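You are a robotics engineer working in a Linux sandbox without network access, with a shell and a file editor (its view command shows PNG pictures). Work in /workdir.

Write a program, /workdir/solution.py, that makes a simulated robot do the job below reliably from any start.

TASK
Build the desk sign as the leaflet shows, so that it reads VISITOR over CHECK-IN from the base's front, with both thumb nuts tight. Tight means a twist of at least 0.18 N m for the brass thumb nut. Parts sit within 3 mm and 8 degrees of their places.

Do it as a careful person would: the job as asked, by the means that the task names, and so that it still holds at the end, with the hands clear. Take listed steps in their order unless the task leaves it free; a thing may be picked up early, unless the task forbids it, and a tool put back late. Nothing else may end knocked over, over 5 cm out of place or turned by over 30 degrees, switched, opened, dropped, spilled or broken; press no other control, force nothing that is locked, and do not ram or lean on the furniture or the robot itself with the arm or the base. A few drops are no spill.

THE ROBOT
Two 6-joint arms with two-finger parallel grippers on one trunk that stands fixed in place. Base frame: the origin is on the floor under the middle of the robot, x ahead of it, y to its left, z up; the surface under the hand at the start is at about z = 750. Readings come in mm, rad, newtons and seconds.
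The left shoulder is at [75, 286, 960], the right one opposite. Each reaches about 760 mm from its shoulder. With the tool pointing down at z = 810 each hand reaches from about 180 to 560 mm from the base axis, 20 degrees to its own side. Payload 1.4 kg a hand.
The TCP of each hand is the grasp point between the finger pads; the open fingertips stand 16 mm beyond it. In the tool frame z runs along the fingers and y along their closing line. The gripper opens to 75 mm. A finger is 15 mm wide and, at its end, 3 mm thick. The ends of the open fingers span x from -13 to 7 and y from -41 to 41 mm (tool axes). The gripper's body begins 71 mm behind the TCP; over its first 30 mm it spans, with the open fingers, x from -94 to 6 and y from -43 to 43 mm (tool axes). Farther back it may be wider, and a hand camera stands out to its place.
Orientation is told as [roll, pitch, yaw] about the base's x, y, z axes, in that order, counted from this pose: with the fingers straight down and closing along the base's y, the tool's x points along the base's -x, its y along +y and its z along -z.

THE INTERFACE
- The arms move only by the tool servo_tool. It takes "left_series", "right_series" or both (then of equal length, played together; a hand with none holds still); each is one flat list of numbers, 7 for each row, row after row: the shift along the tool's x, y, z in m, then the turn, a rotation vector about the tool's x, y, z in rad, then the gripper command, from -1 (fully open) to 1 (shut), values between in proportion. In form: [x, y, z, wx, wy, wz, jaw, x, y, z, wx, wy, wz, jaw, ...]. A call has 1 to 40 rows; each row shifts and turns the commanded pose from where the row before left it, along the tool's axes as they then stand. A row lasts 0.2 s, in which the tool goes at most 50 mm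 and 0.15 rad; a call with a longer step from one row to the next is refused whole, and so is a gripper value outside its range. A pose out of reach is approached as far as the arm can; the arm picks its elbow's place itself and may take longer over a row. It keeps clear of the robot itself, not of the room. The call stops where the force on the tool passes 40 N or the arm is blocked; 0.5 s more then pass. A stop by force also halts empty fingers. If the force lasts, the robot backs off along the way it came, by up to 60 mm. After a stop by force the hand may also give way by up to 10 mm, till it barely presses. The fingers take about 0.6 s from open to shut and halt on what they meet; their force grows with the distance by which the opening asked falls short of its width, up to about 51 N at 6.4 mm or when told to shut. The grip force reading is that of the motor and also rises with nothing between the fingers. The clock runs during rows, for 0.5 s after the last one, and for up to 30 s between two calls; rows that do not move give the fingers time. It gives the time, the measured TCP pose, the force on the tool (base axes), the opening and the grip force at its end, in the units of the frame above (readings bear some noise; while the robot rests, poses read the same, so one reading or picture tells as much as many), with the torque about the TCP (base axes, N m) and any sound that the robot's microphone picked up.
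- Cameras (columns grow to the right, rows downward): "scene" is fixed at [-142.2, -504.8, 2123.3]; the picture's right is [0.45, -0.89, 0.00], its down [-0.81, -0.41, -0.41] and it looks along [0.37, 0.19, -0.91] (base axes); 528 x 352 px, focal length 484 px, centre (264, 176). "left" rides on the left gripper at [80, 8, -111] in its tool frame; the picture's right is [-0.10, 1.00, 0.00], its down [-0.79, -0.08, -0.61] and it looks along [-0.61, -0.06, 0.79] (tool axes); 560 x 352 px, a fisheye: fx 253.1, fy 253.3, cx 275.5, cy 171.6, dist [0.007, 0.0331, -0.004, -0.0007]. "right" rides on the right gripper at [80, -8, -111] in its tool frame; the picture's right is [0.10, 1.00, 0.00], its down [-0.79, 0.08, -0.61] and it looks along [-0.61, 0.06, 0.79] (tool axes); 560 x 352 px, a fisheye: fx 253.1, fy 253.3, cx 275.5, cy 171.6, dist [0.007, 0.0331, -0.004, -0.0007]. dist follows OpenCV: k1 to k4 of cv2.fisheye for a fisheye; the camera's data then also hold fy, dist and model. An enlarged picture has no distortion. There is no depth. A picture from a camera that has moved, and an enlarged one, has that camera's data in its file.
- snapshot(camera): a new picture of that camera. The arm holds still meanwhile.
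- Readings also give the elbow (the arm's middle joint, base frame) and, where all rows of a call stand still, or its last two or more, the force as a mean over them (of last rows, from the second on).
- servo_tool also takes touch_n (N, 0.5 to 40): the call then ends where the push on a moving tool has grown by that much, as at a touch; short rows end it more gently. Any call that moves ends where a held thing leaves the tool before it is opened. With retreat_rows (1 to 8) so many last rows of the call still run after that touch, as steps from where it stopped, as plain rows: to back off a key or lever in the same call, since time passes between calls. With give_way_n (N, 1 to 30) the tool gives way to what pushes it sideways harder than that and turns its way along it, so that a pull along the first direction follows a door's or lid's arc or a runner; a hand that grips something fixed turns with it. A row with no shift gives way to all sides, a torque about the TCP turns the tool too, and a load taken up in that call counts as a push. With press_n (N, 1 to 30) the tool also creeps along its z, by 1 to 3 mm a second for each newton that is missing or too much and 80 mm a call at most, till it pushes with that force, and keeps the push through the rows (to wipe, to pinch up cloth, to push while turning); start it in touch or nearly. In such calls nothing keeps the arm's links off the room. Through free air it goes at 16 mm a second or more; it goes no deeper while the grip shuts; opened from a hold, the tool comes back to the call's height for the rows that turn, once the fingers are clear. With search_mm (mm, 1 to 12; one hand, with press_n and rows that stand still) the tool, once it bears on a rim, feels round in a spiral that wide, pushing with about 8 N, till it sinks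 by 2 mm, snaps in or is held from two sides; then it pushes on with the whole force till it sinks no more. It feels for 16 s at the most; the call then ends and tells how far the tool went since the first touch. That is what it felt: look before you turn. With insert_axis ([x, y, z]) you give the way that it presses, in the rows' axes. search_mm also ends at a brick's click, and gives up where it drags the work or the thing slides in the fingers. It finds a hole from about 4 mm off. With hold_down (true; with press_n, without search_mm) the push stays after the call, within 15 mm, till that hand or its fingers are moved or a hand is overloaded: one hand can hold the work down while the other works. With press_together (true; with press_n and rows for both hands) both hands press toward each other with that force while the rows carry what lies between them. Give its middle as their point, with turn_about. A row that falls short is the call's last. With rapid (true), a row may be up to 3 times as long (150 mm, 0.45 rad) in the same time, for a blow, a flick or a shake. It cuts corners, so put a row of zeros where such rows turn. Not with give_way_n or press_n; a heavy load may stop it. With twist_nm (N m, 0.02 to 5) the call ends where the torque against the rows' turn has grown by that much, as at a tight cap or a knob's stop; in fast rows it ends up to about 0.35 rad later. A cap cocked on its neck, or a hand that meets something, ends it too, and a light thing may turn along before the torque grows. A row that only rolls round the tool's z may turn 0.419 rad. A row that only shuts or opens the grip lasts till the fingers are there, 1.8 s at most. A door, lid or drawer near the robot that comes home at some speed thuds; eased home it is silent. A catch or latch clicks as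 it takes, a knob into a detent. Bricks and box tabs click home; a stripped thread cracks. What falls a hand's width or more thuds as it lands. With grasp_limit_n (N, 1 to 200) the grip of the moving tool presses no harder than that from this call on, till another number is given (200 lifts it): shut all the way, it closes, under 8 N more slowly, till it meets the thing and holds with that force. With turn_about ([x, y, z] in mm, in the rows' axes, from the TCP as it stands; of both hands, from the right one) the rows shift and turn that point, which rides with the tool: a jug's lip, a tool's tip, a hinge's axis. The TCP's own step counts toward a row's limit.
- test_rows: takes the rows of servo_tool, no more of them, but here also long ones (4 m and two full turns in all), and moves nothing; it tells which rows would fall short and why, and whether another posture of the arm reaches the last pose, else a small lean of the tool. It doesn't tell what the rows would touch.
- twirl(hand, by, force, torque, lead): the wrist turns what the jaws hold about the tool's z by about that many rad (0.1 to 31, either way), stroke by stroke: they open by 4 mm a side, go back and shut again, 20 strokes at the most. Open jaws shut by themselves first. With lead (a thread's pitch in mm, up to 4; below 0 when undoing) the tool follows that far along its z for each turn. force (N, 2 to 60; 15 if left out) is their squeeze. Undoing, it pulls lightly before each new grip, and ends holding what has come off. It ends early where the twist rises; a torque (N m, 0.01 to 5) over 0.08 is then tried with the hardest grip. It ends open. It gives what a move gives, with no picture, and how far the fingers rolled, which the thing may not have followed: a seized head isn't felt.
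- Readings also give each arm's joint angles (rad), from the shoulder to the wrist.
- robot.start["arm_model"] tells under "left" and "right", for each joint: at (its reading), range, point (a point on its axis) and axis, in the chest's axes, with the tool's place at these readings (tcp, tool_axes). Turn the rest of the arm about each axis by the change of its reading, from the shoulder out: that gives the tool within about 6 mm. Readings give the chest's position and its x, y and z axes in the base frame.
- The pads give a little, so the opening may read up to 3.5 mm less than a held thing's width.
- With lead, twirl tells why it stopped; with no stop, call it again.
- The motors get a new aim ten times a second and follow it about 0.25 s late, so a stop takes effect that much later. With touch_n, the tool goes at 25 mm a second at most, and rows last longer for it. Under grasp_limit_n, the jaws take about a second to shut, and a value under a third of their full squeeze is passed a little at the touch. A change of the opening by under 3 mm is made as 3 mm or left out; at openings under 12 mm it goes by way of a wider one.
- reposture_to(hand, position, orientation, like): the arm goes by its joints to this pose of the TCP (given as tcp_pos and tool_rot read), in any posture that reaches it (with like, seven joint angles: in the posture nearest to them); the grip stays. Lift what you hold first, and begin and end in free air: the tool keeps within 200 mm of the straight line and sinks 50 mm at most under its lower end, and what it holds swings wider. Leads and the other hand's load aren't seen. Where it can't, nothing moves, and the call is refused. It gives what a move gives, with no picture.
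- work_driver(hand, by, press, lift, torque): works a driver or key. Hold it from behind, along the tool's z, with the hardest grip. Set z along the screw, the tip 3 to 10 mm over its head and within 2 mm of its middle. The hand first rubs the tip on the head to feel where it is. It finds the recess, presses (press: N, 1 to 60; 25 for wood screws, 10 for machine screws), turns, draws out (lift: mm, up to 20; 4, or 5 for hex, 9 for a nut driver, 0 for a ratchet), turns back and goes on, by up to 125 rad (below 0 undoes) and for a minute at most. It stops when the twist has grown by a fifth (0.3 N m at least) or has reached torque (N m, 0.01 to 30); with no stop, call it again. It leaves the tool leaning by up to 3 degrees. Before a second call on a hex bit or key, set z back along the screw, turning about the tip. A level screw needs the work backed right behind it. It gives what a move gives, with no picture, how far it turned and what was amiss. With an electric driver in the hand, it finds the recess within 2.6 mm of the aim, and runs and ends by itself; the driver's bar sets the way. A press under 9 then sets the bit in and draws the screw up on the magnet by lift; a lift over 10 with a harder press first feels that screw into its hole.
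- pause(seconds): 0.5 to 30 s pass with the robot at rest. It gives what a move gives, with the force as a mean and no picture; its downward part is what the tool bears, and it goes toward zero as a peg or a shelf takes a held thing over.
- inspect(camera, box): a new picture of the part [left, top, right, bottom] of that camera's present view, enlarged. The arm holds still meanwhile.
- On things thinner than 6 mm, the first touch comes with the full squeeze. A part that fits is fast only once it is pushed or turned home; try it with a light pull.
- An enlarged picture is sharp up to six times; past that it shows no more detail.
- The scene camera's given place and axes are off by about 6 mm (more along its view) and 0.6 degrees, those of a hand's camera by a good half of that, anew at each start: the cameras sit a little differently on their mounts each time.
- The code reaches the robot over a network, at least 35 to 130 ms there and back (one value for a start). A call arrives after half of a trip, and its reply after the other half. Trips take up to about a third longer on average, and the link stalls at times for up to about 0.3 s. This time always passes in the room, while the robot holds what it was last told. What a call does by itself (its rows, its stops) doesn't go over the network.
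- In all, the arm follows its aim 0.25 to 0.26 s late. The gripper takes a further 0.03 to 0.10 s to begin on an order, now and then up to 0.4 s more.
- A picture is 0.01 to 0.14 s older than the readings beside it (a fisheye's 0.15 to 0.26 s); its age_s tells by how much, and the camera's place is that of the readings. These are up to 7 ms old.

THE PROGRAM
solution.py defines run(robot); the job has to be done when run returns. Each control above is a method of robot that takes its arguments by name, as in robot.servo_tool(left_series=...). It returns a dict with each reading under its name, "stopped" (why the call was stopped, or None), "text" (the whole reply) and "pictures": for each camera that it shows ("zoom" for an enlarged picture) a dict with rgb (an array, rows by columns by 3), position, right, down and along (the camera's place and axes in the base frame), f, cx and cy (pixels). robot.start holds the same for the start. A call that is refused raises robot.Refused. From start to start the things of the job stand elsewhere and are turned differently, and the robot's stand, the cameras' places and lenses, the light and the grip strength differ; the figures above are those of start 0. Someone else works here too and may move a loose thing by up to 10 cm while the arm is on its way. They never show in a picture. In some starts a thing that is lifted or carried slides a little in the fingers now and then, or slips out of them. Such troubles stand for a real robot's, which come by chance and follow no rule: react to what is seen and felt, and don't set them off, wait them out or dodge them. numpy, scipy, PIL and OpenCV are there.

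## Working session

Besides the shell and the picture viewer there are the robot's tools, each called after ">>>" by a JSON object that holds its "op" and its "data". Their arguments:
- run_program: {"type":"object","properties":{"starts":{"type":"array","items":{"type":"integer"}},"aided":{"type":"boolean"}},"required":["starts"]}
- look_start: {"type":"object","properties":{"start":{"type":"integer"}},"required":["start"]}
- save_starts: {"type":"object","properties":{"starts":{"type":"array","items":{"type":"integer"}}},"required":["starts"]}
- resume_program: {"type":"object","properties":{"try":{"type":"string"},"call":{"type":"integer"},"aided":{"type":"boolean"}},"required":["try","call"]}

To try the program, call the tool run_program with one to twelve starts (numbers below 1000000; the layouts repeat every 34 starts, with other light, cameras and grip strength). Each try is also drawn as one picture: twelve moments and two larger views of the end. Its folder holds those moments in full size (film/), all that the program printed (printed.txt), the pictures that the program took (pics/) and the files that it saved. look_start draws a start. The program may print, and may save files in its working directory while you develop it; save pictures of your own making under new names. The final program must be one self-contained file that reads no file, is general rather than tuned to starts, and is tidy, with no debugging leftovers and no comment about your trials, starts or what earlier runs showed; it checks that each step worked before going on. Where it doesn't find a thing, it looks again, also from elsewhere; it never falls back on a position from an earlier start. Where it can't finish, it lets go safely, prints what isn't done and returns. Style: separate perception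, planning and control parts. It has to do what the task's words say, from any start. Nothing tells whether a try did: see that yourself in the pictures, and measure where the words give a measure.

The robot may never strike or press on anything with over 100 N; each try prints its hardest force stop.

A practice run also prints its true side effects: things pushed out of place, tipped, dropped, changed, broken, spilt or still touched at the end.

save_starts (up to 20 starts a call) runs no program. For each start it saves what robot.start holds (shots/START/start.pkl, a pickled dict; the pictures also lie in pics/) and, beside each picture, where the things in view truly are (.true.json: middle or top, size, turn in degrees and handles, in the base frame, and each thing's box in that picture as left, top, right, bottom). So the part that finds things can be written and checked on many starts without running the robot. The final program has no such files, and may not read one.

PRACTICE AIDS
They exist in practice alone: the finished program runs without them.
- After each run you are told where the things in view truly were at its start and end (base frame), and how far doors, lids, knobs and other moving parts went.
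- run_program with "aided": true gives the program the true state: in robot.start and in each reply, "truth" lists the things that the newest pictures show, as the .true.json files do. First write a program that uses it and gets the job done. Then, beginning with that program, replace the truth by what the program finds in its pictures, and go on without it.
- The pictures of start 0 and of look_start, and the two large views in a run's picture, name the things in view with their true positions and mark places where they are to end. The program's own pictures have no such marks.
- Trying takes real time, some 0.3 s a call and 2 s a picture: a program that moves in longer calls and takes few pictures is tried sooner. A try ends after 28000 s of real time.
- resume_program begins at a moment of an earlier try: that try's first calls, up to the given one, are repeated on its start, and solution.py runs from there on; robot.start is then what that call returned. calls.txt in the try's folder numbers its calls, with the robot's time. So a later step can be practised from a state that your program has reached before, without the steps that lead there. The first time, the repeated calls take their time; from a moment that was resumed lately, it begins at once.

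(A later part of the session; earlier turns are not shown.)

```bash
cd /workdir && wc -l src/*.py && cat src/00_head.py src/10_geometry.py src/20_arm.py
```

```text
    26 src/00_head.py
   121 src/10_geometry.py
   151 src/20_arm.py
   319 src/30_shapes.py
   224 src/40_picture.py
   156 src/45_adjust.py
   334 src/50_find.py
    78 src/55_letters.py
   180 src/60_scene.py
   231 src/70_plan.py
   381 src/75_grasps.py
   229 src/80_hand.py
   283 src/85_skills.py
   242 src/90_worker.py
   207 src/95_job.py
  3162 total
"""Build the desk sign: VISITOR over CHECK-IN, both thumb nuts tight.

Parts: geometry and models, perception, planning, control, the job.
Lengths are in mm, angles in rad, poses are 4 x 4 matrices in the robot's base frame.
"""
import copy
import functools
import itertools
from collections import Counter, namedtuple

import cv2
import numpy as np
from scipy import ndimage
from scipy.sparse import coo_matrix
from scipy.sparse.csgraph import connected_components
from scipy.spatial import ConvexHull, cKDTree
from scipy.spatial.transform import Rotation


class Trouble(Exception):
    """A step didn't work out; `thing` is no longer where it was thought to be."""

    def __init__(self, message, thing=None):
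        super().__init__(message)
        self.thing = thing


# ======================================================================================
# Geometry
# ======================================================================================

DEG = np.pi / 180
UP = np.array([0.0, 0.0, 1.0])
FINGERS_DOWN = np.diag([-1.0, 1.0, -1.0])


def rot_x(angle):
    c, s = np.cos(angle), np.sin(angle)
    return np.array([[1, 0, 0], [0, c, -s], [0, s, c]])


def rot_y(angle):
    c, s = np.cos(angle), np.sin(angle)
    return np.array([[c, 0, s], [0, 1, 0], [-s, 0, c]])


def rot_z(angle):
    c, s = np.cos(angle), np.sin(angle)
    return np.array([[c, -s, 0], [s, c, 0], [0, 0, 1]])


def rotation(vector):
    return cv2.Rodrigues(np.array(vector, float))[0]


def rotation_vector(matrix):
    return Rotation.from_matrix(matrix[:3, :3]).as_rotvec()


def frame(axes=None, origin=(0, 0, 0)):
    pose = np.eye(4)
    if axes is not None:
        pose[:3, :3] = axes
    pose[:3, 3] = origin
    return pose


def shift(x, y, z):
    return frame(None, (x, y, z))


def inverse(pose):
    return frame(pose[:3, :3].T, -pose[:3, :3].T @ pose[:3, 3])


def transform(pose, points):
    return np.asarray(points, float) @ pose[:3, :3].T + pose[:3, 3]


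def twist_frame(twist):
    return frame(rotation(twist[:3]), twist[3:])


def nudged(pose, twist):
    """The pose turned about its own origin and shifted, both along the base's axes."""
    return frame(rotation(twist[:3]) @ pose[:3, :3], pose[:3, 3] + twist[3:])


def difference(start, goal):
    """The twist by which `start` has to be nudged to become `goal`."""
    return np.r_[rotation_vector(goal[:3, :3] @ start[:3, :3].T), goal[:3, 3] - start[:3, 3]]


def raised(pose, height):
    return shift(0, 0, height) @ pose


def heading(vector):
    return np.arctan2(vector[1], vector[0])


def unit(vectors):
    return vectors / np.maximum(np.linalg.norm(vectors, axis=-1, keepdims=True), 1e-12)


def tool_down(position, yaw, pitch=0.0, roll=0.0):
    return frame(rot_z(yaw) @ rot_y(pitch) @ rot_x(roll) @ FINGERS_DOWN, position)


def box_corners(low, high):
    return np.array(list(itertools.product(*zip(low, high))), float)


def circle(radius, height, count, centre=(0, 0)):
    angles = (np.arange(count) + 0.5) * 2 * np.pi / count
    return np.c_[centre[0] + radius * np.cos(angles), centre[1] + radius * np.sin(angles),
                 np.full(count, float(height))]


class Solid:
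    """A convex body, given by its corners."""

    def __init__(self, corners):
        self.corners = np.array(corners, float)
        self.planes = np.unique(ConvexHull(self.corners).equations.round(5), axis=0)

    @classmethod
    def box(cls, low, high):
        return cls(box_corners(low, high))

    @classmethod
    def cylinder(cls, radius, bottom, top, centre=(0, 0)):
        return cls(np.r_[circle(radius, bottom, 12, centre), circle(radius, top, 12, centre)])

    def distance(self, points):
        """How far points lie outside the nearest face's plane; negative inside."""
        return (points @ self.planes[:, :3].T + self.planes[:, 3]).max(axis=-1)

    def hides(self, eye, points, margin=0.0):
        """Which sight lines from the eye to the points pass through the body."""
        outside = self.planes[:, :3] @ eye + self.planes[:, 3] - margin
        rate = (points - eye) @ self.planes[:, :3].T
        crossing = -outside / np.where(np.abs(rate) < 1e-9, 1e-9, rate)
        enters = np.where(rate <= -1e-9, crossing, 0).max(axis=-1)
        leaves = np.where(rate > -1e-9, crossing, 1).min(axis=-1)
        return enters < np.minimum(leaves, 1)


# ======================================================================================
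# Models: the arms
# ======================================================================================

SIZES = np.array([264.0, 252.24, 44.0, 0.0, 166.3])  # upper arm, forearm, from wrist to TCP
WRIST_LINK, ELBOW_BEND = 74.0, 1.811
JOINT_LOW = np.array([-2.2, -1.536, 0.035, -1.536, -1.536, -2.059])
JOINT_HIGH = np.array([2.2, 2.059, 3.054, 1.536, 1.536, 2.059])
HOME = np.array([0.0, 0.44, 1.44, 1.26, 0.0, 0.0])
MAX_GAP = 75.0


class Arm:
    """Kinematics of one arm, and how its true pose departs from the one that is read.

    Joints: azimuth, shoulder, elbow, wrist pitch, wrist roll, spin. The errors are joint
    offsets, the foot's tilt and the TCP's error at HOME, the camera's mount, sag under gravity,
    backlash and link sizes. The readings are zeroed at HOME by a shift of the whole arm.
    """

    OFFSET, FOOT, MOUNT, SAG, PLAY, SIZE = (slice(0, 6), slice(6, 12), slice(12, 18), slice(18, 24),
                                            slice(24, 30), slice(30, 35))
    UNITS = np.repeat([DEG, 1.0, DEG, 1.0, DEG, 1.0], [9, 3, 3, 3, 12, 5])
    TYPICAL = UNITS * np.r_[(0, 0.5, 0, -0.5, 0, 0), (0.1, -0.95, 0, -0.3, 0.3, 1.5), np.zeros(6),
                            (0.32, 0, 0.07, 0.13, 0.7, -0.6), (-0.15, -0.06, -0.03, -0.05, -0.09, -0.07),
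                            (1.2, 0.4, 0.6, 0, -1.9)]
    SPREAD = UNITS * np.r_[(0.5, 0.25, 0.45, 2.5, 2.0, 2.3), (0.25, 0.4, 0.2, 0.8, 0.8, 1.0),
                           (0.22, 0.24, 0.16, 2.2, 2.2, 4.3), (0.08, 0.25, 0.03, 0.06, 0.06, 0.2),
                           [0.025] * 6, (0.7, 0.7, 0.8, 0.6, 0.6)]

    def __init__(self, side, mount):
        self.side, self.mount = side, mount
        self.foot = np.array([60.0, -300.0 if side == "right" else 300.0, 960.0])
        self.assume(self.TYPICAL)

    def assume(self, errors):
        """Take these to be the arm's errors."""
        self.errors, self.sizes, self.zeroing = errors, SIZES + errors[self.SIZE], np.zeros(3)
        self.true_mount = self.mount @ twist_frame(errors[self.MOUNT])
        self.footing = frame(rotation(errors[self.FOOT][:3]), self.foot) @ shift(*-self.foot)
        self.zeroing = (self.forward(HOME) - self.true_tool(HOME))[:3, 3] + errors[self.FOOT][3:]
        self.footing = shift(*self.zeroing) @ self.footing
        return self

    def carry(self, motion):
        """Change the errors so that the true poses follow a rigid motion of the room."""
        errors = self.errors.copy()
        errors[self.FOOT] = np.r_[rotation_vector(motion @ self.footing),
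                                  (motion @ self.true_tool(HOME) - self.forward(HOME))[:3, 3]]
        self.assume(errors)

    @staticmethod
    def _slopes(joints):
        """How far the upper arm, the forearm and the wrist link point below the level."""
        return np.cumsum(joints[1:4]) - [np.pi / 2, ELBOW_BEND, np.pi / 2]

    def skeleton(self, joints, sizes=SIZES):
        """Places of the shoulder, the elbow and the two wrist joints."""
        slopes = self._slopes(joints)
        links = np.array([*sizes[:2], WRIST_LINK])
        out = 20 + np.r_[0, np.cumsum(links * np.cos(slopes))]
        down = np.r_[0, np.cumsum(links * np.sin(slopes))]
        return self.foot + np.c_[out * np.cos(joints[0]), out * np.sin(joints[0]), -down]

    def forward(self, joints, sizes=SIZES):
        pitch = self._slopes(joints)[2] - np.pi / 2
        axes = tool_down((0, 0, 0), joints[0], pitch, joints[4])[:3, :3] @ rot_z(joints[5])
        return frame(axes, self.skeleton(joints, sizes)[3] + axes @ sizes[2:])

    def backward(self, poses, sizes=SIZES):
        """Joints for read poses, regardless of their ranges; NaN where they are too far."""
        axes, (upper, fore) = poses[..., :3, :3], sizes[:2]
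        x, y, z = np.moveaxis(poses[..., :3, 3] - axes @ sizes[2:] - self.foot, -1, 0)
        azimuth = np.arctan2(y, x)
        cos, sin = np.cos(azimuth)[..., None], np.sin(azimuth)[..., None]
        ahead = cos * axes[..., 0, :] + sin * axes[..., 1, :]
        aside = cos * axes[..., 1, :] - sin * axes[..., 0, :]
        pitch = np.arctan2(-ahead[..., 2], -axes[..., 2, 2])
        roll, spin = np.arcsin(np.clip(aside[..., 2], -1, 1)), np.arctan2(aside[..., 0], aside[..., 1])
        out, down = np.hypot(x, y) - 20 + WRIST_LINK * np.sin(pitch), -z - WRIST_LINK * np.cos(pitch)
        cosine = (out**2 + down**2 - upper**2 - fore**2) / (2 * upper * fore)
        bend = np.arccos(np.where(np.abs(cosine) > 1, np.nan, cosine))
        shoulder = np.pi / 2 + np.arctan2(down, out) - np.arctan2(fore * np.sin(bend), upper + fore * cosine)
        elbow = bend - np.pi / 2 + ELBOW_BEND
        return np.stack([azimuth, shoulder, elbow, pitch + np.pi - shoulder - elbow, roll, spin], -1)

    def point_rates(self, joints, point):
        """How fast a point of the tool moves with each joint."""
        places = [transform(self.forward(joints + step), point) for step in np.eye(7, 6) * 1e-4]
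        return (np.array(places[:6]) - places[6]) / 1e-4

    def _stretch(self, joints):
        """The elbow's bend, and the zeroing's part along the arm as a share of its length."""
        along = self.zeroing[0] * np.cos(joints[..., 0]) + self.zeroing[1] * np.sin(joints[..., 0])
        return joints[..., 2] + np.pi / 2 - ELBOW_BEND, np.abs(along) / SIZES[:2].sum()

    def room(self, joints):
        """How far the joints are from the nearest end of range, or from too straight an elbow."""
        bend, share = self._stretch(joints)
        return np.minimum(np.minimum(joints - JOINT_LOW, JOINT_HIGH - joints).min(-1),
                          bend - np.maximum(0.14, np.sqrt(6 * share)))

    def _bending(self, joints, preload):
        """How far the joints truly lie beyond their readings. The zeroing acts through the
        elbow, and so falls short where that is nearly straight."""
        slopes = self._slopes(joints)
        upper, fore, hand = np.cos(slopes) * [1, 1, np.cos(joints[4])]
        sideways = np.sin(slopes[2]) * np.sin(joints[4])
        loads = self.errors[self.SAG] * [upper, fore, hand, fore, hand, sideways]
        bend, share = self._stretch(joints)
        short = 2 * np.arccos(np.cos(bend / 2) * np.cos(share / np.sin(max(bend, 0.2) / 2))) - abs(bend)
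        sag = np.array([0, loads[:3].sum() - 0.49 * short, loads[3] + short, loads[4] - 0.51 * short, loads[5], 0])
        return self.errors[self.OFFSET] + sag + self.errors[self.PLAY] * preload

    def true_tool(self, joints, preload=0.0):
        return self.footing @ self.forward(joints + self._bending(joints, preload), self.sizes)

    def true_camera(self, joints, preload=0.0):
        return self.true_tool(joints, preload) @ self.true_mount

    def camera_response(self, joints, preload):
        """The camera's twist, in its own axes, for one spread of each error."""
        back = inverse(self.true_camera(joints, preload))
        moved = [back @ copy.copy(self).assume(self.errors + step).true_camera(joints, preload)
                 for step in np.diag(self.SPREAD) * 0.01]
        return np.array([np.r_[rotation_vector(m), m[:3, 3]] for m in moved]).T / 0.01

    def _true_joints(self, tools):
        return self.backward(inverse(self.footing) @ tools, self.sizes)

    def rough_joints(self, tools):
        """About the joint readings at which the tool truly has these poses."""
        return self._true_joints(tools) - self.errors[self.OFFSET]

    def joints_for(self, tool, preload=0.0, margin=0.03):
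        """Joint readings at which the tool truly has this pose; None if out of reach."""
        bent = self._true_joints(tool)
        if np.isnan(bent).any():
            return None
        joints = bent - self.errors[self.OFFSET]
        for _ in range(8):
            joints, before = bent - self._bending(joints, preload), joints
            if np.abs(joints - before).max() < 0.003:
                break
        return joints if self.room(joints) > margin else None


def preload_of(command, joints):
    """To which side of its backlash each joint is driven, from -1 to 1."""
    return np.clip((command - joints) / 0.0015, -1, 1)
```

```bash
cd /workdir && cat src/50_find.py && cat e8.py mk.sh q20.py
```

```text
# ======================================================================================
# Perception: finding the things
# ======================================================================================

WORK_LOW, WORK_HIGH = np.array([100.0, -860.0]), np.array([800.0, 600.0])
LOW_SPOTS, HIGH_SPOTS = (19, 8, 32), (75, 95)  # heights of things on the desk, and on the sign
STOREY = POST_STEPS[1][1] - POST_STEPS[0][1]


def level_grid(height, step, low=WORK_LOW, high=WORK_HIGH):
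    x, y = np.meshgrid(np.arange(low[0], high[0], step), np.arange(low[1], high[1], step),
                       indexing="ij")
    return np.stack([x, y, np.full_like(x, height)], -1)


def poll(pictures, name, points, far=480.0, things=()):
    """In how many pictures each point is seen, and in what share of them it has that colour."""
    views, hits = np.zeros(points.shape[:-1]), np.zeros(points.shape[:-1])
    for picture in pictures:
        near = ((points - picture.eye)**2).sum(-1) < far**2
        if near.any():
            seen, hit = picture.shows(name, points[near])
            clear = ~picture.hidden(points[near], things)
            views[near] += seen & clear
            hits[near] += hit & clear
    return views, hits / np.maximum(views, 1)


def shades(pictures, points, far):
    """The log brightness of the points in each picture, masked where they aren't seen."""
    layers = []
    for picture in pictures:
        seen = picture.shows("open", points)[0] & (((points - picture.eye)**2).sum(-1) < far**2)
        grey = np.log(sample(picture.rgb.mean(2), picture.project(points)) + 6)
        layers.append(np.ma.array(grey, mask=~seen))
    return np.ma.stack(layers)


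def match_pattern(evidence, grid, pattern, yaws, apart, count):
    """The best poses on the desk of a pattern in a map, with their scores."""
    step = grid[1, 0, 0] - grid[0, 0, 0]
    offsets = level_grid(0, step, (-190, -190), (190.5, 190.5))
    best, turn = np.full(evidence.shape, -np.inf), np.zeros(evidence.shape)
    for yaw in yaws:
        kernel = sum(weight * region / region.sum() for weight, region
                     in pattern(*np.moveaxis(offsets @ rot_z(yaw), 2, 0)[:2]))
        score = cv2.filter2D(evidence.astype(np.float32), -1, kernel.astype(np.float32),
                             borderType=cv2.BORDER_CONSTANT)
        turn[score > best] = yaw
        best = np.maximum(best, score)
    matches = []
    for _ in range(count):
        cell = np.unravel_index(best.argmax(), best.shape)
        pose = frame(rot_z(turn[cell]), (*grid[cell][:2], DESK))
        matches.append((best[cell], pose))
        best[np.all(np.abs(transform(inverse(pose), grid)[..., :2]) < apart, axis=-1)] = -np.inf
    return matches


def wood_strips(pictures, half_width, height, yaws):
    """Poses on the desk of the long wooden strips, the most distinct first."""
    def pattern(x, y):
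        across, along = np.abs(x) - half_width, np.abs(y) - HALF_LENGTH
        return ((1.0, (across < 0) & (along < 0)), (-0.8, (np.abs(across - 11) < 9) & (along < 0)),
                (-0.2, (across < 0) & (np.abs(along - 11) < 9)))

    grid = level_grid(DESK + height, 2.0)
    near_views, near_share = poll(pictures, "wood", grid)
    views, share = poll(pictures, "wood", grid, 750.0)
    evidence = (2 * np.where(near_views > 0, near_share, share) - 1) * (views > 0)
    return [pose for score, pose in match_pattern(evidence, grid, pattern, yaws, (24, 300), 6)
            if score > 0.6]


def find_base(pictures):
    """The strip that bears the posts."""
    def post_score(pose):
        scores = []
        for post in Base.posts:
            around = level_grid(0, 3.0, (-9, -9), (10, 10)) + (*post, 0)
            points = transform(pose, around[:, :, None] + np.arange(30, 110, 10)[:, None] * UP)
            scores.append(poll(pictures, "brass", points)[1].mean(-1).max())
        return max(scores) + min(scores)

    strips = wood_strips(pictures, 20, BASE_TOP - 6, np.arange(-45, 46, 1.5) * DEG)
    scores = [post_score(pose) for pose in strips]
    return Base(strips[np.argmax(scores)]) if scores and max(scores) > 0.5 else None


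def find_rails(pictures, base):
    """The rails that lie about: for each kind the one that fits best."""
    found = {}
    for pose in wood_strips(pictures, 14, 20, np.arange(-90, 90, 1.5) * DEG):
        if np.abs(transform(inverse(base.pose), pose[:3, 3])[0]) < 25:
            continue
        rails = [Rail(raised(pose, 14), slotted) for slotted in (False, True)]
        fits = [refine(rail, pictures, [base], (8, 5, 3, 2), LEVEL, 650) for rail in rails]
        slotted = int(fits[1] > 0.6 and fits[1] > fits[0] - 0.15)
        if fits[slotted] > max(0.5, found.get(slotted, (0,))[0]):
            found[slotted] = fits[slotted], rails[slotted]
    return [rail for _, rail in found.values()]


def find_on_posts(thing, pictures, base, others):
    """A list that holds the rail or the nut if it hangs on the posts, and else nothing."""
    def agreement_at(pose):
        thing.pose = base.pose @ pose
        return agreement(sight_all(pictures, [thing], 4, others))

    if isinstance(thing, Nut):
        poses = [shift(*post, height) for post in Base.posts for height in NUT_SEAT + np.arange(0, 15, 3.5)]
        poses = [pose for pose in poses if all(other.distance(transform(base.pose @ pose, (8, 0, 0))) > 0
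                                               for other in others if isinstance(other, Nut))]
    else:
        heights = np.arange(thing.seat, POST_TIP, 7.0)
        poses = [frame(rot_x((far - near) / (2 * POST_Y)), (near + far) / 2 * UP)
                 for near in heights for far in heights if abs(far - near) < 40]
    thing.pose = base.pose @ max(poses, key=agreement_at)
    spread = np.r_[2 * DEG, 2 * DEG, 0.3 * DEG, 1.0, 1.0, 4.0]
    return [thing] * (refine(thing, pictures, others, (4, 3, 2), spread, 650, UNSURE) > 0.55)


def find_trays(pictures):
    def pattern(x, y):
        inside = np.maximum(np.abs(x) - 100, np.abs(y) - 85)
        slot = np.min([np.maximum(np.abs(x - a) - 6.5, np.abs(y - b) - 15.5) for a, b in Tray.slots], 0)
        return ((-1.0, slot < 0), (1.0, (slot > 1) & (slot < 8)),
                (1.0, np.abs(inside + 4) < 3), (-1.0, np.abs(inside - 4) < 3))

    grid = level_grid(DESK + TRAY_TOP, 2.0)
    layers = shades(pictures, grid, 430.0)
    detail = np.ma.stack([layer - cv2.blur(layer.data, (15, 15)) for layer in layers])
    evidence = np.clip(detail.mean(0).filled(0), -0.12, 0.12)
    matches = match_pattern(evidence, grid, pattern, np.arange(-30, 31, 1.5) * DEG, (170, 150), 2)
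    return [Tray(pose) for score, pose in matches if score > 0.1]


def find_leaflet(pictures, base):
    """The leaning plane behind the base that shows the leaflet's dark plan of the sign."""
    def board(x, y, yaw):
        return base.pose @ frame(rot_z(yaw), (x, y, 0))

    step, low = 4.0, np.array([130.0, -330.0, 0.0])
    volume = np.stack([level_grid(z, step, low[:2], (450, 260)) for z in np.arange(0, 84, step)], 2)
    layers = shades(pictures, transform(base.pose, volume), 620.0)
    shade = (layers - np.ma.median(layers.reshape(len(layers), -1), axis=1)[:, None, None, None])
    shade = shade.mean(0).filled(0)
    y, z = (a.ravel() for a in np.meshgrid(np.arange(-215, -4, 5.0), np.arange(18, 90, 3.0)))
    border = (np.abs(np.c_[y, z] - Leaflet.plan_middle[1:]) - Leaflet.plan_half[1:]).max(1)
    dark, light = np.abs(border + 4) < 3, np.abs(border - 5) < 4
    probes = transform(Leaflet.face, np.c_[0 * y, y, z][dark | light])
    weights = (light / light.sum() - dark / dark.sum())[dark | light]
    places = level_grid(0, 3.0, (150, -90), (350, 110)).reshape(-1, 3)
    results = []
    for yaw in np.arange(-20, 21, 2) * DEG:
        cells = (places[:, None] + probes @ rot_z(yaw).T - low) / step
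        scores = ndimage.map_coordinates(shade, np.moveaxis(cells, 2, 0), order=1) @ weights
        results.append((scores.max(), *places[scores.argmax(), :2], yaw))
    score, *where = max(results)
    if score < 0.25:
        return None
    leaflet = Leaflet(board(*where))
    refine(leaflet, pictures, [base], (8, 5, 3, 2), ON_LEVEL, 650)
    return leaflet


def settled(pose, within=5 * DEG):
    """The pose set level if it is nearly so, and whether it was."""
    axis = np.abs(pose[2, :3]).argmax()
    upright = pose[:3, axis] * np.sign(pose[2, axis])
    if upright[2] < np.cos(within):
        return pose, False
    turn = unit(np.cross(upright, UP)) * np.arccos(min(upright[2], 1))
    return nudged(pose, np.r_[turn, 0, 0, 0]), True


def coloured_spots(pictures, colour, known, heights):
    """Spots that have the colour in nearly all the pictures that show them."""
    spots = []
    for height in heights:
        grid = level_grid(DESK + height, 3.0)
        views, share = poll(pictures, colour, grid, 520.0)
        marked = (views >= 2) & (share > 0.65)
        for thing in known:
            marked[marked] = thing.distance(grid[marked]) > 5
        labels = ndimage.label(marked)[0]
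        weight = ndimage.uniform_filter(marked * 1.0, 5) * marked
        while weight.max() > 0.35:
            cell = np.unravel_index(weight.argmax(), weight.shape)
            around = (np.linalg.norm(grid - grid[cell], axis=-1) < 30) & (labels == labels[cell])
            spot = grid[around].mean(0)
            weight[around] = 0
            if all(np.linalg.norm((spot - other)[:2]) > 22 for other in spots):
                spots.append(spot)
    return spots


class Hull:
    """The volume around a spot that has a colour in all pictures."""

    STEP = 2.5

    def __init__(self, pictures, colour, spot):
        self.floor = DESK + STOREY * (spot[2] - DESK > STOREY)
        self.low = np.r_[spot[:2] - 50, self.floor - 10]
        heights = np.arange(self.low[2], spot[2] + 55, self.STEP)
        volume = np.stack([level_grid(z, self.STEP, self.low, self.low + 101) for z in heights], 2)
        self.share = np.clip((poll(pictures, colour, volume, 520.0)[1] - 0.4) / 0.5, 0, 1)

    def fill(self, inside, shell, axes, origins):
        """For many poses, how well a shape's inner points are in and its outer points are out."""
        points = np.einsum("nij,pj->inp", axes, np.r_[inside, shell]) + origins.T[:, :, None]
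        values = ndimage.map_coordinates(self.share, (points - self.low[:, None, None]) / self.STEP,
                                         order=1)
        sunk = np.maximum(self.floor + 1 - points[2, :, :len(inside)].min(1), 0)
        return values[:, :len(inside)].mean(1) - 0.7 * values[:, len(inside):].mean(1) - 0.05 * sunk

    def best_pose(self, inside, shell, axes, origins, spread):
        """Improve the best of these poses by random steps; gives its score and the pose."""
        random = np.random.default_rng(0)
        for scale in (1, 0.8, 0.6, 0.4, 0.25):
            parents = np.repeat(np.argsort(-self.fill(inside, shell, axes, origins))[:5], 30)
            steps = random.normal(0, scale, (len(parents), 6)) * spread
            steps[::30] = 0
            axes = Rotation.from_rotvec(steps[:, :3]).as_matrix() @ axes[parents]
            origins = origins[parents] + steps[:, 3:]
        scores = self.fill(inside, shell, axes, origins)
        return scores.max(), frame(axes[scores.argmax()], origins[scores.argmax()])


def tile_guesses(hull, spot, plain):
    """Likely poses of a tile: standing, on its side, flat, and leaning."""
    lattice = np.array(list(itertools.product((-1, 0, 1), (-1, -0.4, 0.4, 1), (-1, -0.5, 0, 0.5, 1))))
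    inside = lattice * (TILE / 2 - 2)
    shell = np.concatenate([np.where(np.arange(3) == k, lattice * (TILE / 2 + 3.5), inside)[
        np.abs(lattice[:, k]) == 1] for k in range(3)])
    random, count, level, leaning = np.random.default_rng(0), 500, [], []
    rests = [(np.eye(3), 26), (np.eye(3), 37), (np.eye(3), 46), (rot_x(np.pi / 2), 17), (rot_x(np.pi / 2), 27),
             (rot_y(np.pi / 2), 6), (rot_y(np.pi / 2), 17), (rot_y(np.pi / 2), 27)]
    for rest, height in rests[:1 if plain else None]:
        axes = Rotation.from_euler("z", random.uniform(0, np.pi, count)).as_matrix() @ rest
        origins = np.c_[spot[:2] + random.uniform(-13, 13, (count, 2)), np.full(count, hull.floor + height)]
        level.append((*hull.best_pose(inside, shell, axes, origins, np.r_[0, 0, 0.15, 2.5, 2.5, 0]), LEVEL))
        if not plain and height < 30:
            leaning.append((*hull.best_pose(inside, shell, axes, origins, np.r_[[0.2] * 3, [3.0] * 3]), FREE))
    return level[:1] + sorted(level[1:], key=lambda g: -g[0]) + sorted(leaning, key=lambda g: -g[0])


def nut_guesses(hull, spot, plain):
    """Likely poses of a nut: upright, and with its axis in other directions."""
    inside = np.r_[circle(10.5, 6, 10), circle(10.5, -1, 10), circle(5, 3, 5), circle(7, -6, 8)]
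    shell = np.r_[circle(16, 6, 12), circle(16, -1, 12), circle(7, 11, 6), circle(13, -7, 8),
                  circle(6, -11, 5)]
    random, count, guesses = np.random.default_rng(0), 200, []
    turns = [rot_z(yaw * DEG) @ rot_y(tilt * DEG)
             for tilt in (45, 90, 135) for yaw in range(0, 360, 45)] + [rot_y(np.pi)]
    for turn in [np.eye(3), *turns * (not plain)]:
        origins = np.c_[spot[:2] + random.uniform(-9, 9, (count, 2)), hull.floor + random.uniform(8, 32, count)]
        pose = hull.best_pose(inside, shell, np.tile(turn, (count, 1, 1)), origins, np.r_[0, 0, 0, 2, 2, 2])
        guesses.append((*pose, FREE if guesses else LEVEL))
    return guesses[:1] + sorted(guesses[1:], key=lambda g: -g[0])[:12]


def fit_at(kind, pictures, spot, others, plain=False, wobble=None):
    """The tile or nut at a spot, with how well it agrees; the plainest pose that fits wins."""
    guess = tile_guesses if kind is Tile else nut_guesses
    guesses = guess(Hull(pictures, kind.colour, spot), spot, plain)
    top, best = max(guess[0] for guess in guesses), (0.0, None)
    for number, (score, pose, spread) in enumerate(guesses):
        if score < max(0.25, top - 0.25 if number else 0):
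            continue
        thing = kind(pose)
        fit = refine(thing, pictures, others, (4, 2.5, 2), spread, wobble=wobble)
        if fit > best[0] + (0.06 if spread is FREE and best[1] and settled(best[1].pose)[1] else 0):
            best = fit, thing
        if best[0] > 0.78:
            break
    return best


def find_loose(kind, pictures, others, plain=False, least=0.3, wobble=None, heights=LOW_SPOTS):
    """The tiles, or the nuts, that the pictures show besides those among the other things."""
    found = []
    known = [t for t in others if isinstance(t, (kind, Leaflet)) or (kind is Nut and isinstance(t, Base))]
    pictures = [picture.blind_to([t for t in others if isinstance(t, kind)]) for picture in pictures]
    for spot in coloured_spots(pictures, kind.colour, known, heights):
        if any(thing.distance(spot) < 3 for thing in found):
            continue
        fit, thing = fit_at(kind, pictures, spot, [*others, *found], plain, wobble)
        if fit > least and all(t.distance(thing.place) > 3 for t in [*found, *known]):
            found.append(thing)
    return found


def resting(thing):
    """What is expected of a thing's pose: level if it nearly is so, on the desk if near it."""
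    pose, level = settled(thing.pose, 4 * DEG)
    if not level:
        return thing.pose, FREE
    lift = pose[2, 3] - DESK - (np.abs(pose[2, :3]) @ TILE / 2 if isinstance(thing, Tile) else 0)
    if isinstance(thing, Base) or (isinstance(thing, Tile) and abs(lift) < 2):
        return raised(pose, -lift), ON_LEVEL
    return pose, LEVEL


def sight_all(pictures, things, reach, others=()):
    return [p.sight(thing, reach, [*things, *others]) for p in pictures for thing in things
            if np.linalg.norm(p.eye - thing.place) < 480 + min(thing.radius, 170)]


def calibrate_arm(arm, pictures):
    """Fit one arm's errors to its own pictures; gives its fingers' sighting and its base."""
    def standing(tile):
        return raised(settled(tile.pose)[0], SPOT_HEIGHT - 2 - tile.place[2]), UPRIGHT

    fingers = sight_fingers(arm, pictures)
    align_roughly(arm, pictures)
    tiles = find_loose(Tile, pictures, [], plain=True, least=0.4)
    for reach in (5, 4, 3):
        sightings = sight_all(pictures, tiles, reach)
        adjust([fingers, *sightings], {t: standing(t) for t in tiles}, [arm], tolerance=reach)
        tiles = [t for t in tiles if agreement([s for s in sightings if s.thing is t]) > 0.4]
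    base = find_base(pictures)
    if base is not None:
        refine(base, pictures, tiles, (10, 6, 4), np.r_[[2 * DEG] * 3, [10.0] * 3], 700)
        level = frame(rot_z(heading(base.pose[:3, 0])), (*base.place[:2], DESK))
        for reach in (4, 3):
            loose = {base: (level, ON_LEVEL), **{t: standing(t) for t in tiles}}
            sightings = sight_all(pictures, [base, *tiles], reach)
            adjust([fingers, *sightings], loose, [arm], tolerance=reach)
        if agreement([s for s in sightings if s.thing is base]) < 0.3:
            base = None
    return fingers, base
LIMIT, RESUME, MAXTR = 4000, {39: '/workdir/runs/032_start39/job0355.pkl'}, 3
class Enough(BaseException): pass
def run(robot):
    res = RESUME.get(start_number()) if RESUME else None
    job = begin(robot, res); t0 = PX[0].t; n = [0]
    if not res:
        shots = []; wrap(Hand, 'look', None, lambda r, c, h: shots.append(r) if job.scene is None else None)
        def keep0(r, c, s):
            for p in shots: p.masks = {}
            dump(dict(scene=job.scene, arms={k: h.arm for k, h in job.hands.items()}, survey=shots), 'survey0.pkl')
        wrap(Worker, 'read_letters', lambda s, t: (keep0(0, 0, s), shots.clear()) if shots else None)
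    def check(s, *a):
        if PX[0].t - t0 > LIMIT: raise Enough()
    for name in ('put_tile', 'put_rail', 'start_nut', 'tighten_nut'): wrap(Job, name, check)
    def count(s):
        n[0] += 1
        if n[0] > MAXTR: raise Enough()
    wrap(Job, 'recover', count)
    try:
        trouble = job.work(); job.leave()
        print('trouble:', trouble)
    except Enough:
        pass
    except Exception:
        log(traceback.format_exc()); print(traceback.format_exc()[-500:])
    due = job.steps_due()
    print(f't {PX[0].t:.0f} recoveries {n[0]} due {len(due)}', due[0][0] if due else '')
#!/bin/bash
cd /workdir; cat devx.py devlog.py $1 > v/_extra.py; python build.py v/_extra.py; python -c "import ast;ast.parse(open('solution.py').read())"
# offline checks of the new searches on saved pictures
from rd import *
import time
for f in sorted(glob.glob('runs/033_start39/k*_rise.pkl')):
    sc,thing,point,host,p=U(open(f,'rb')).load(); t=time.time()
    sc.forget(thing)
    r=find_on_posts(Rail(None,thing.slotted) if isinstance(thing,Rail) else Nut(None),[p],sc.base,sc.things())
    print(f,type(thing).__name__,[(np.round(difference(thing.pose,x.pose)*np.r_[[57]*3,1,1,1],1)) for x in r],round(time.time()-t,1))
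    if isinstance(thing,Rail) and thing.slotted: print('   top?',find_on_posts(Rail(None,False),[p],sc.base,sc.things()),'nut?',find_on_posts(Nut(None),[p],sc.base,sc.things()))
for s in (29,31,3):
    D=sload(s); sc=D['scene']; P=D['survey']; true=sc.base.pose.copy()
    for p in P: p.update()
    print('rails?',[find_on_posts(x,P,sc.base,sc.things()) for x in (Rail(None,True),Rail(None,False),Nut(None))])
    for d in ((0,0,2,8,-6,0),(0,0,-6,15,20,0),(0,0,10,-60,40,0)):
        sc.base.pose=nudged(true,np.array(d)*np.r_[[DEG]*3,1,1,1]); t=time.time(); sc.find_sign(P); print(s,d,np.round(difference(true,sc.base.pose)*np.r_[[57]*3,1,1,1],1),round(time.time()-t,1))
```

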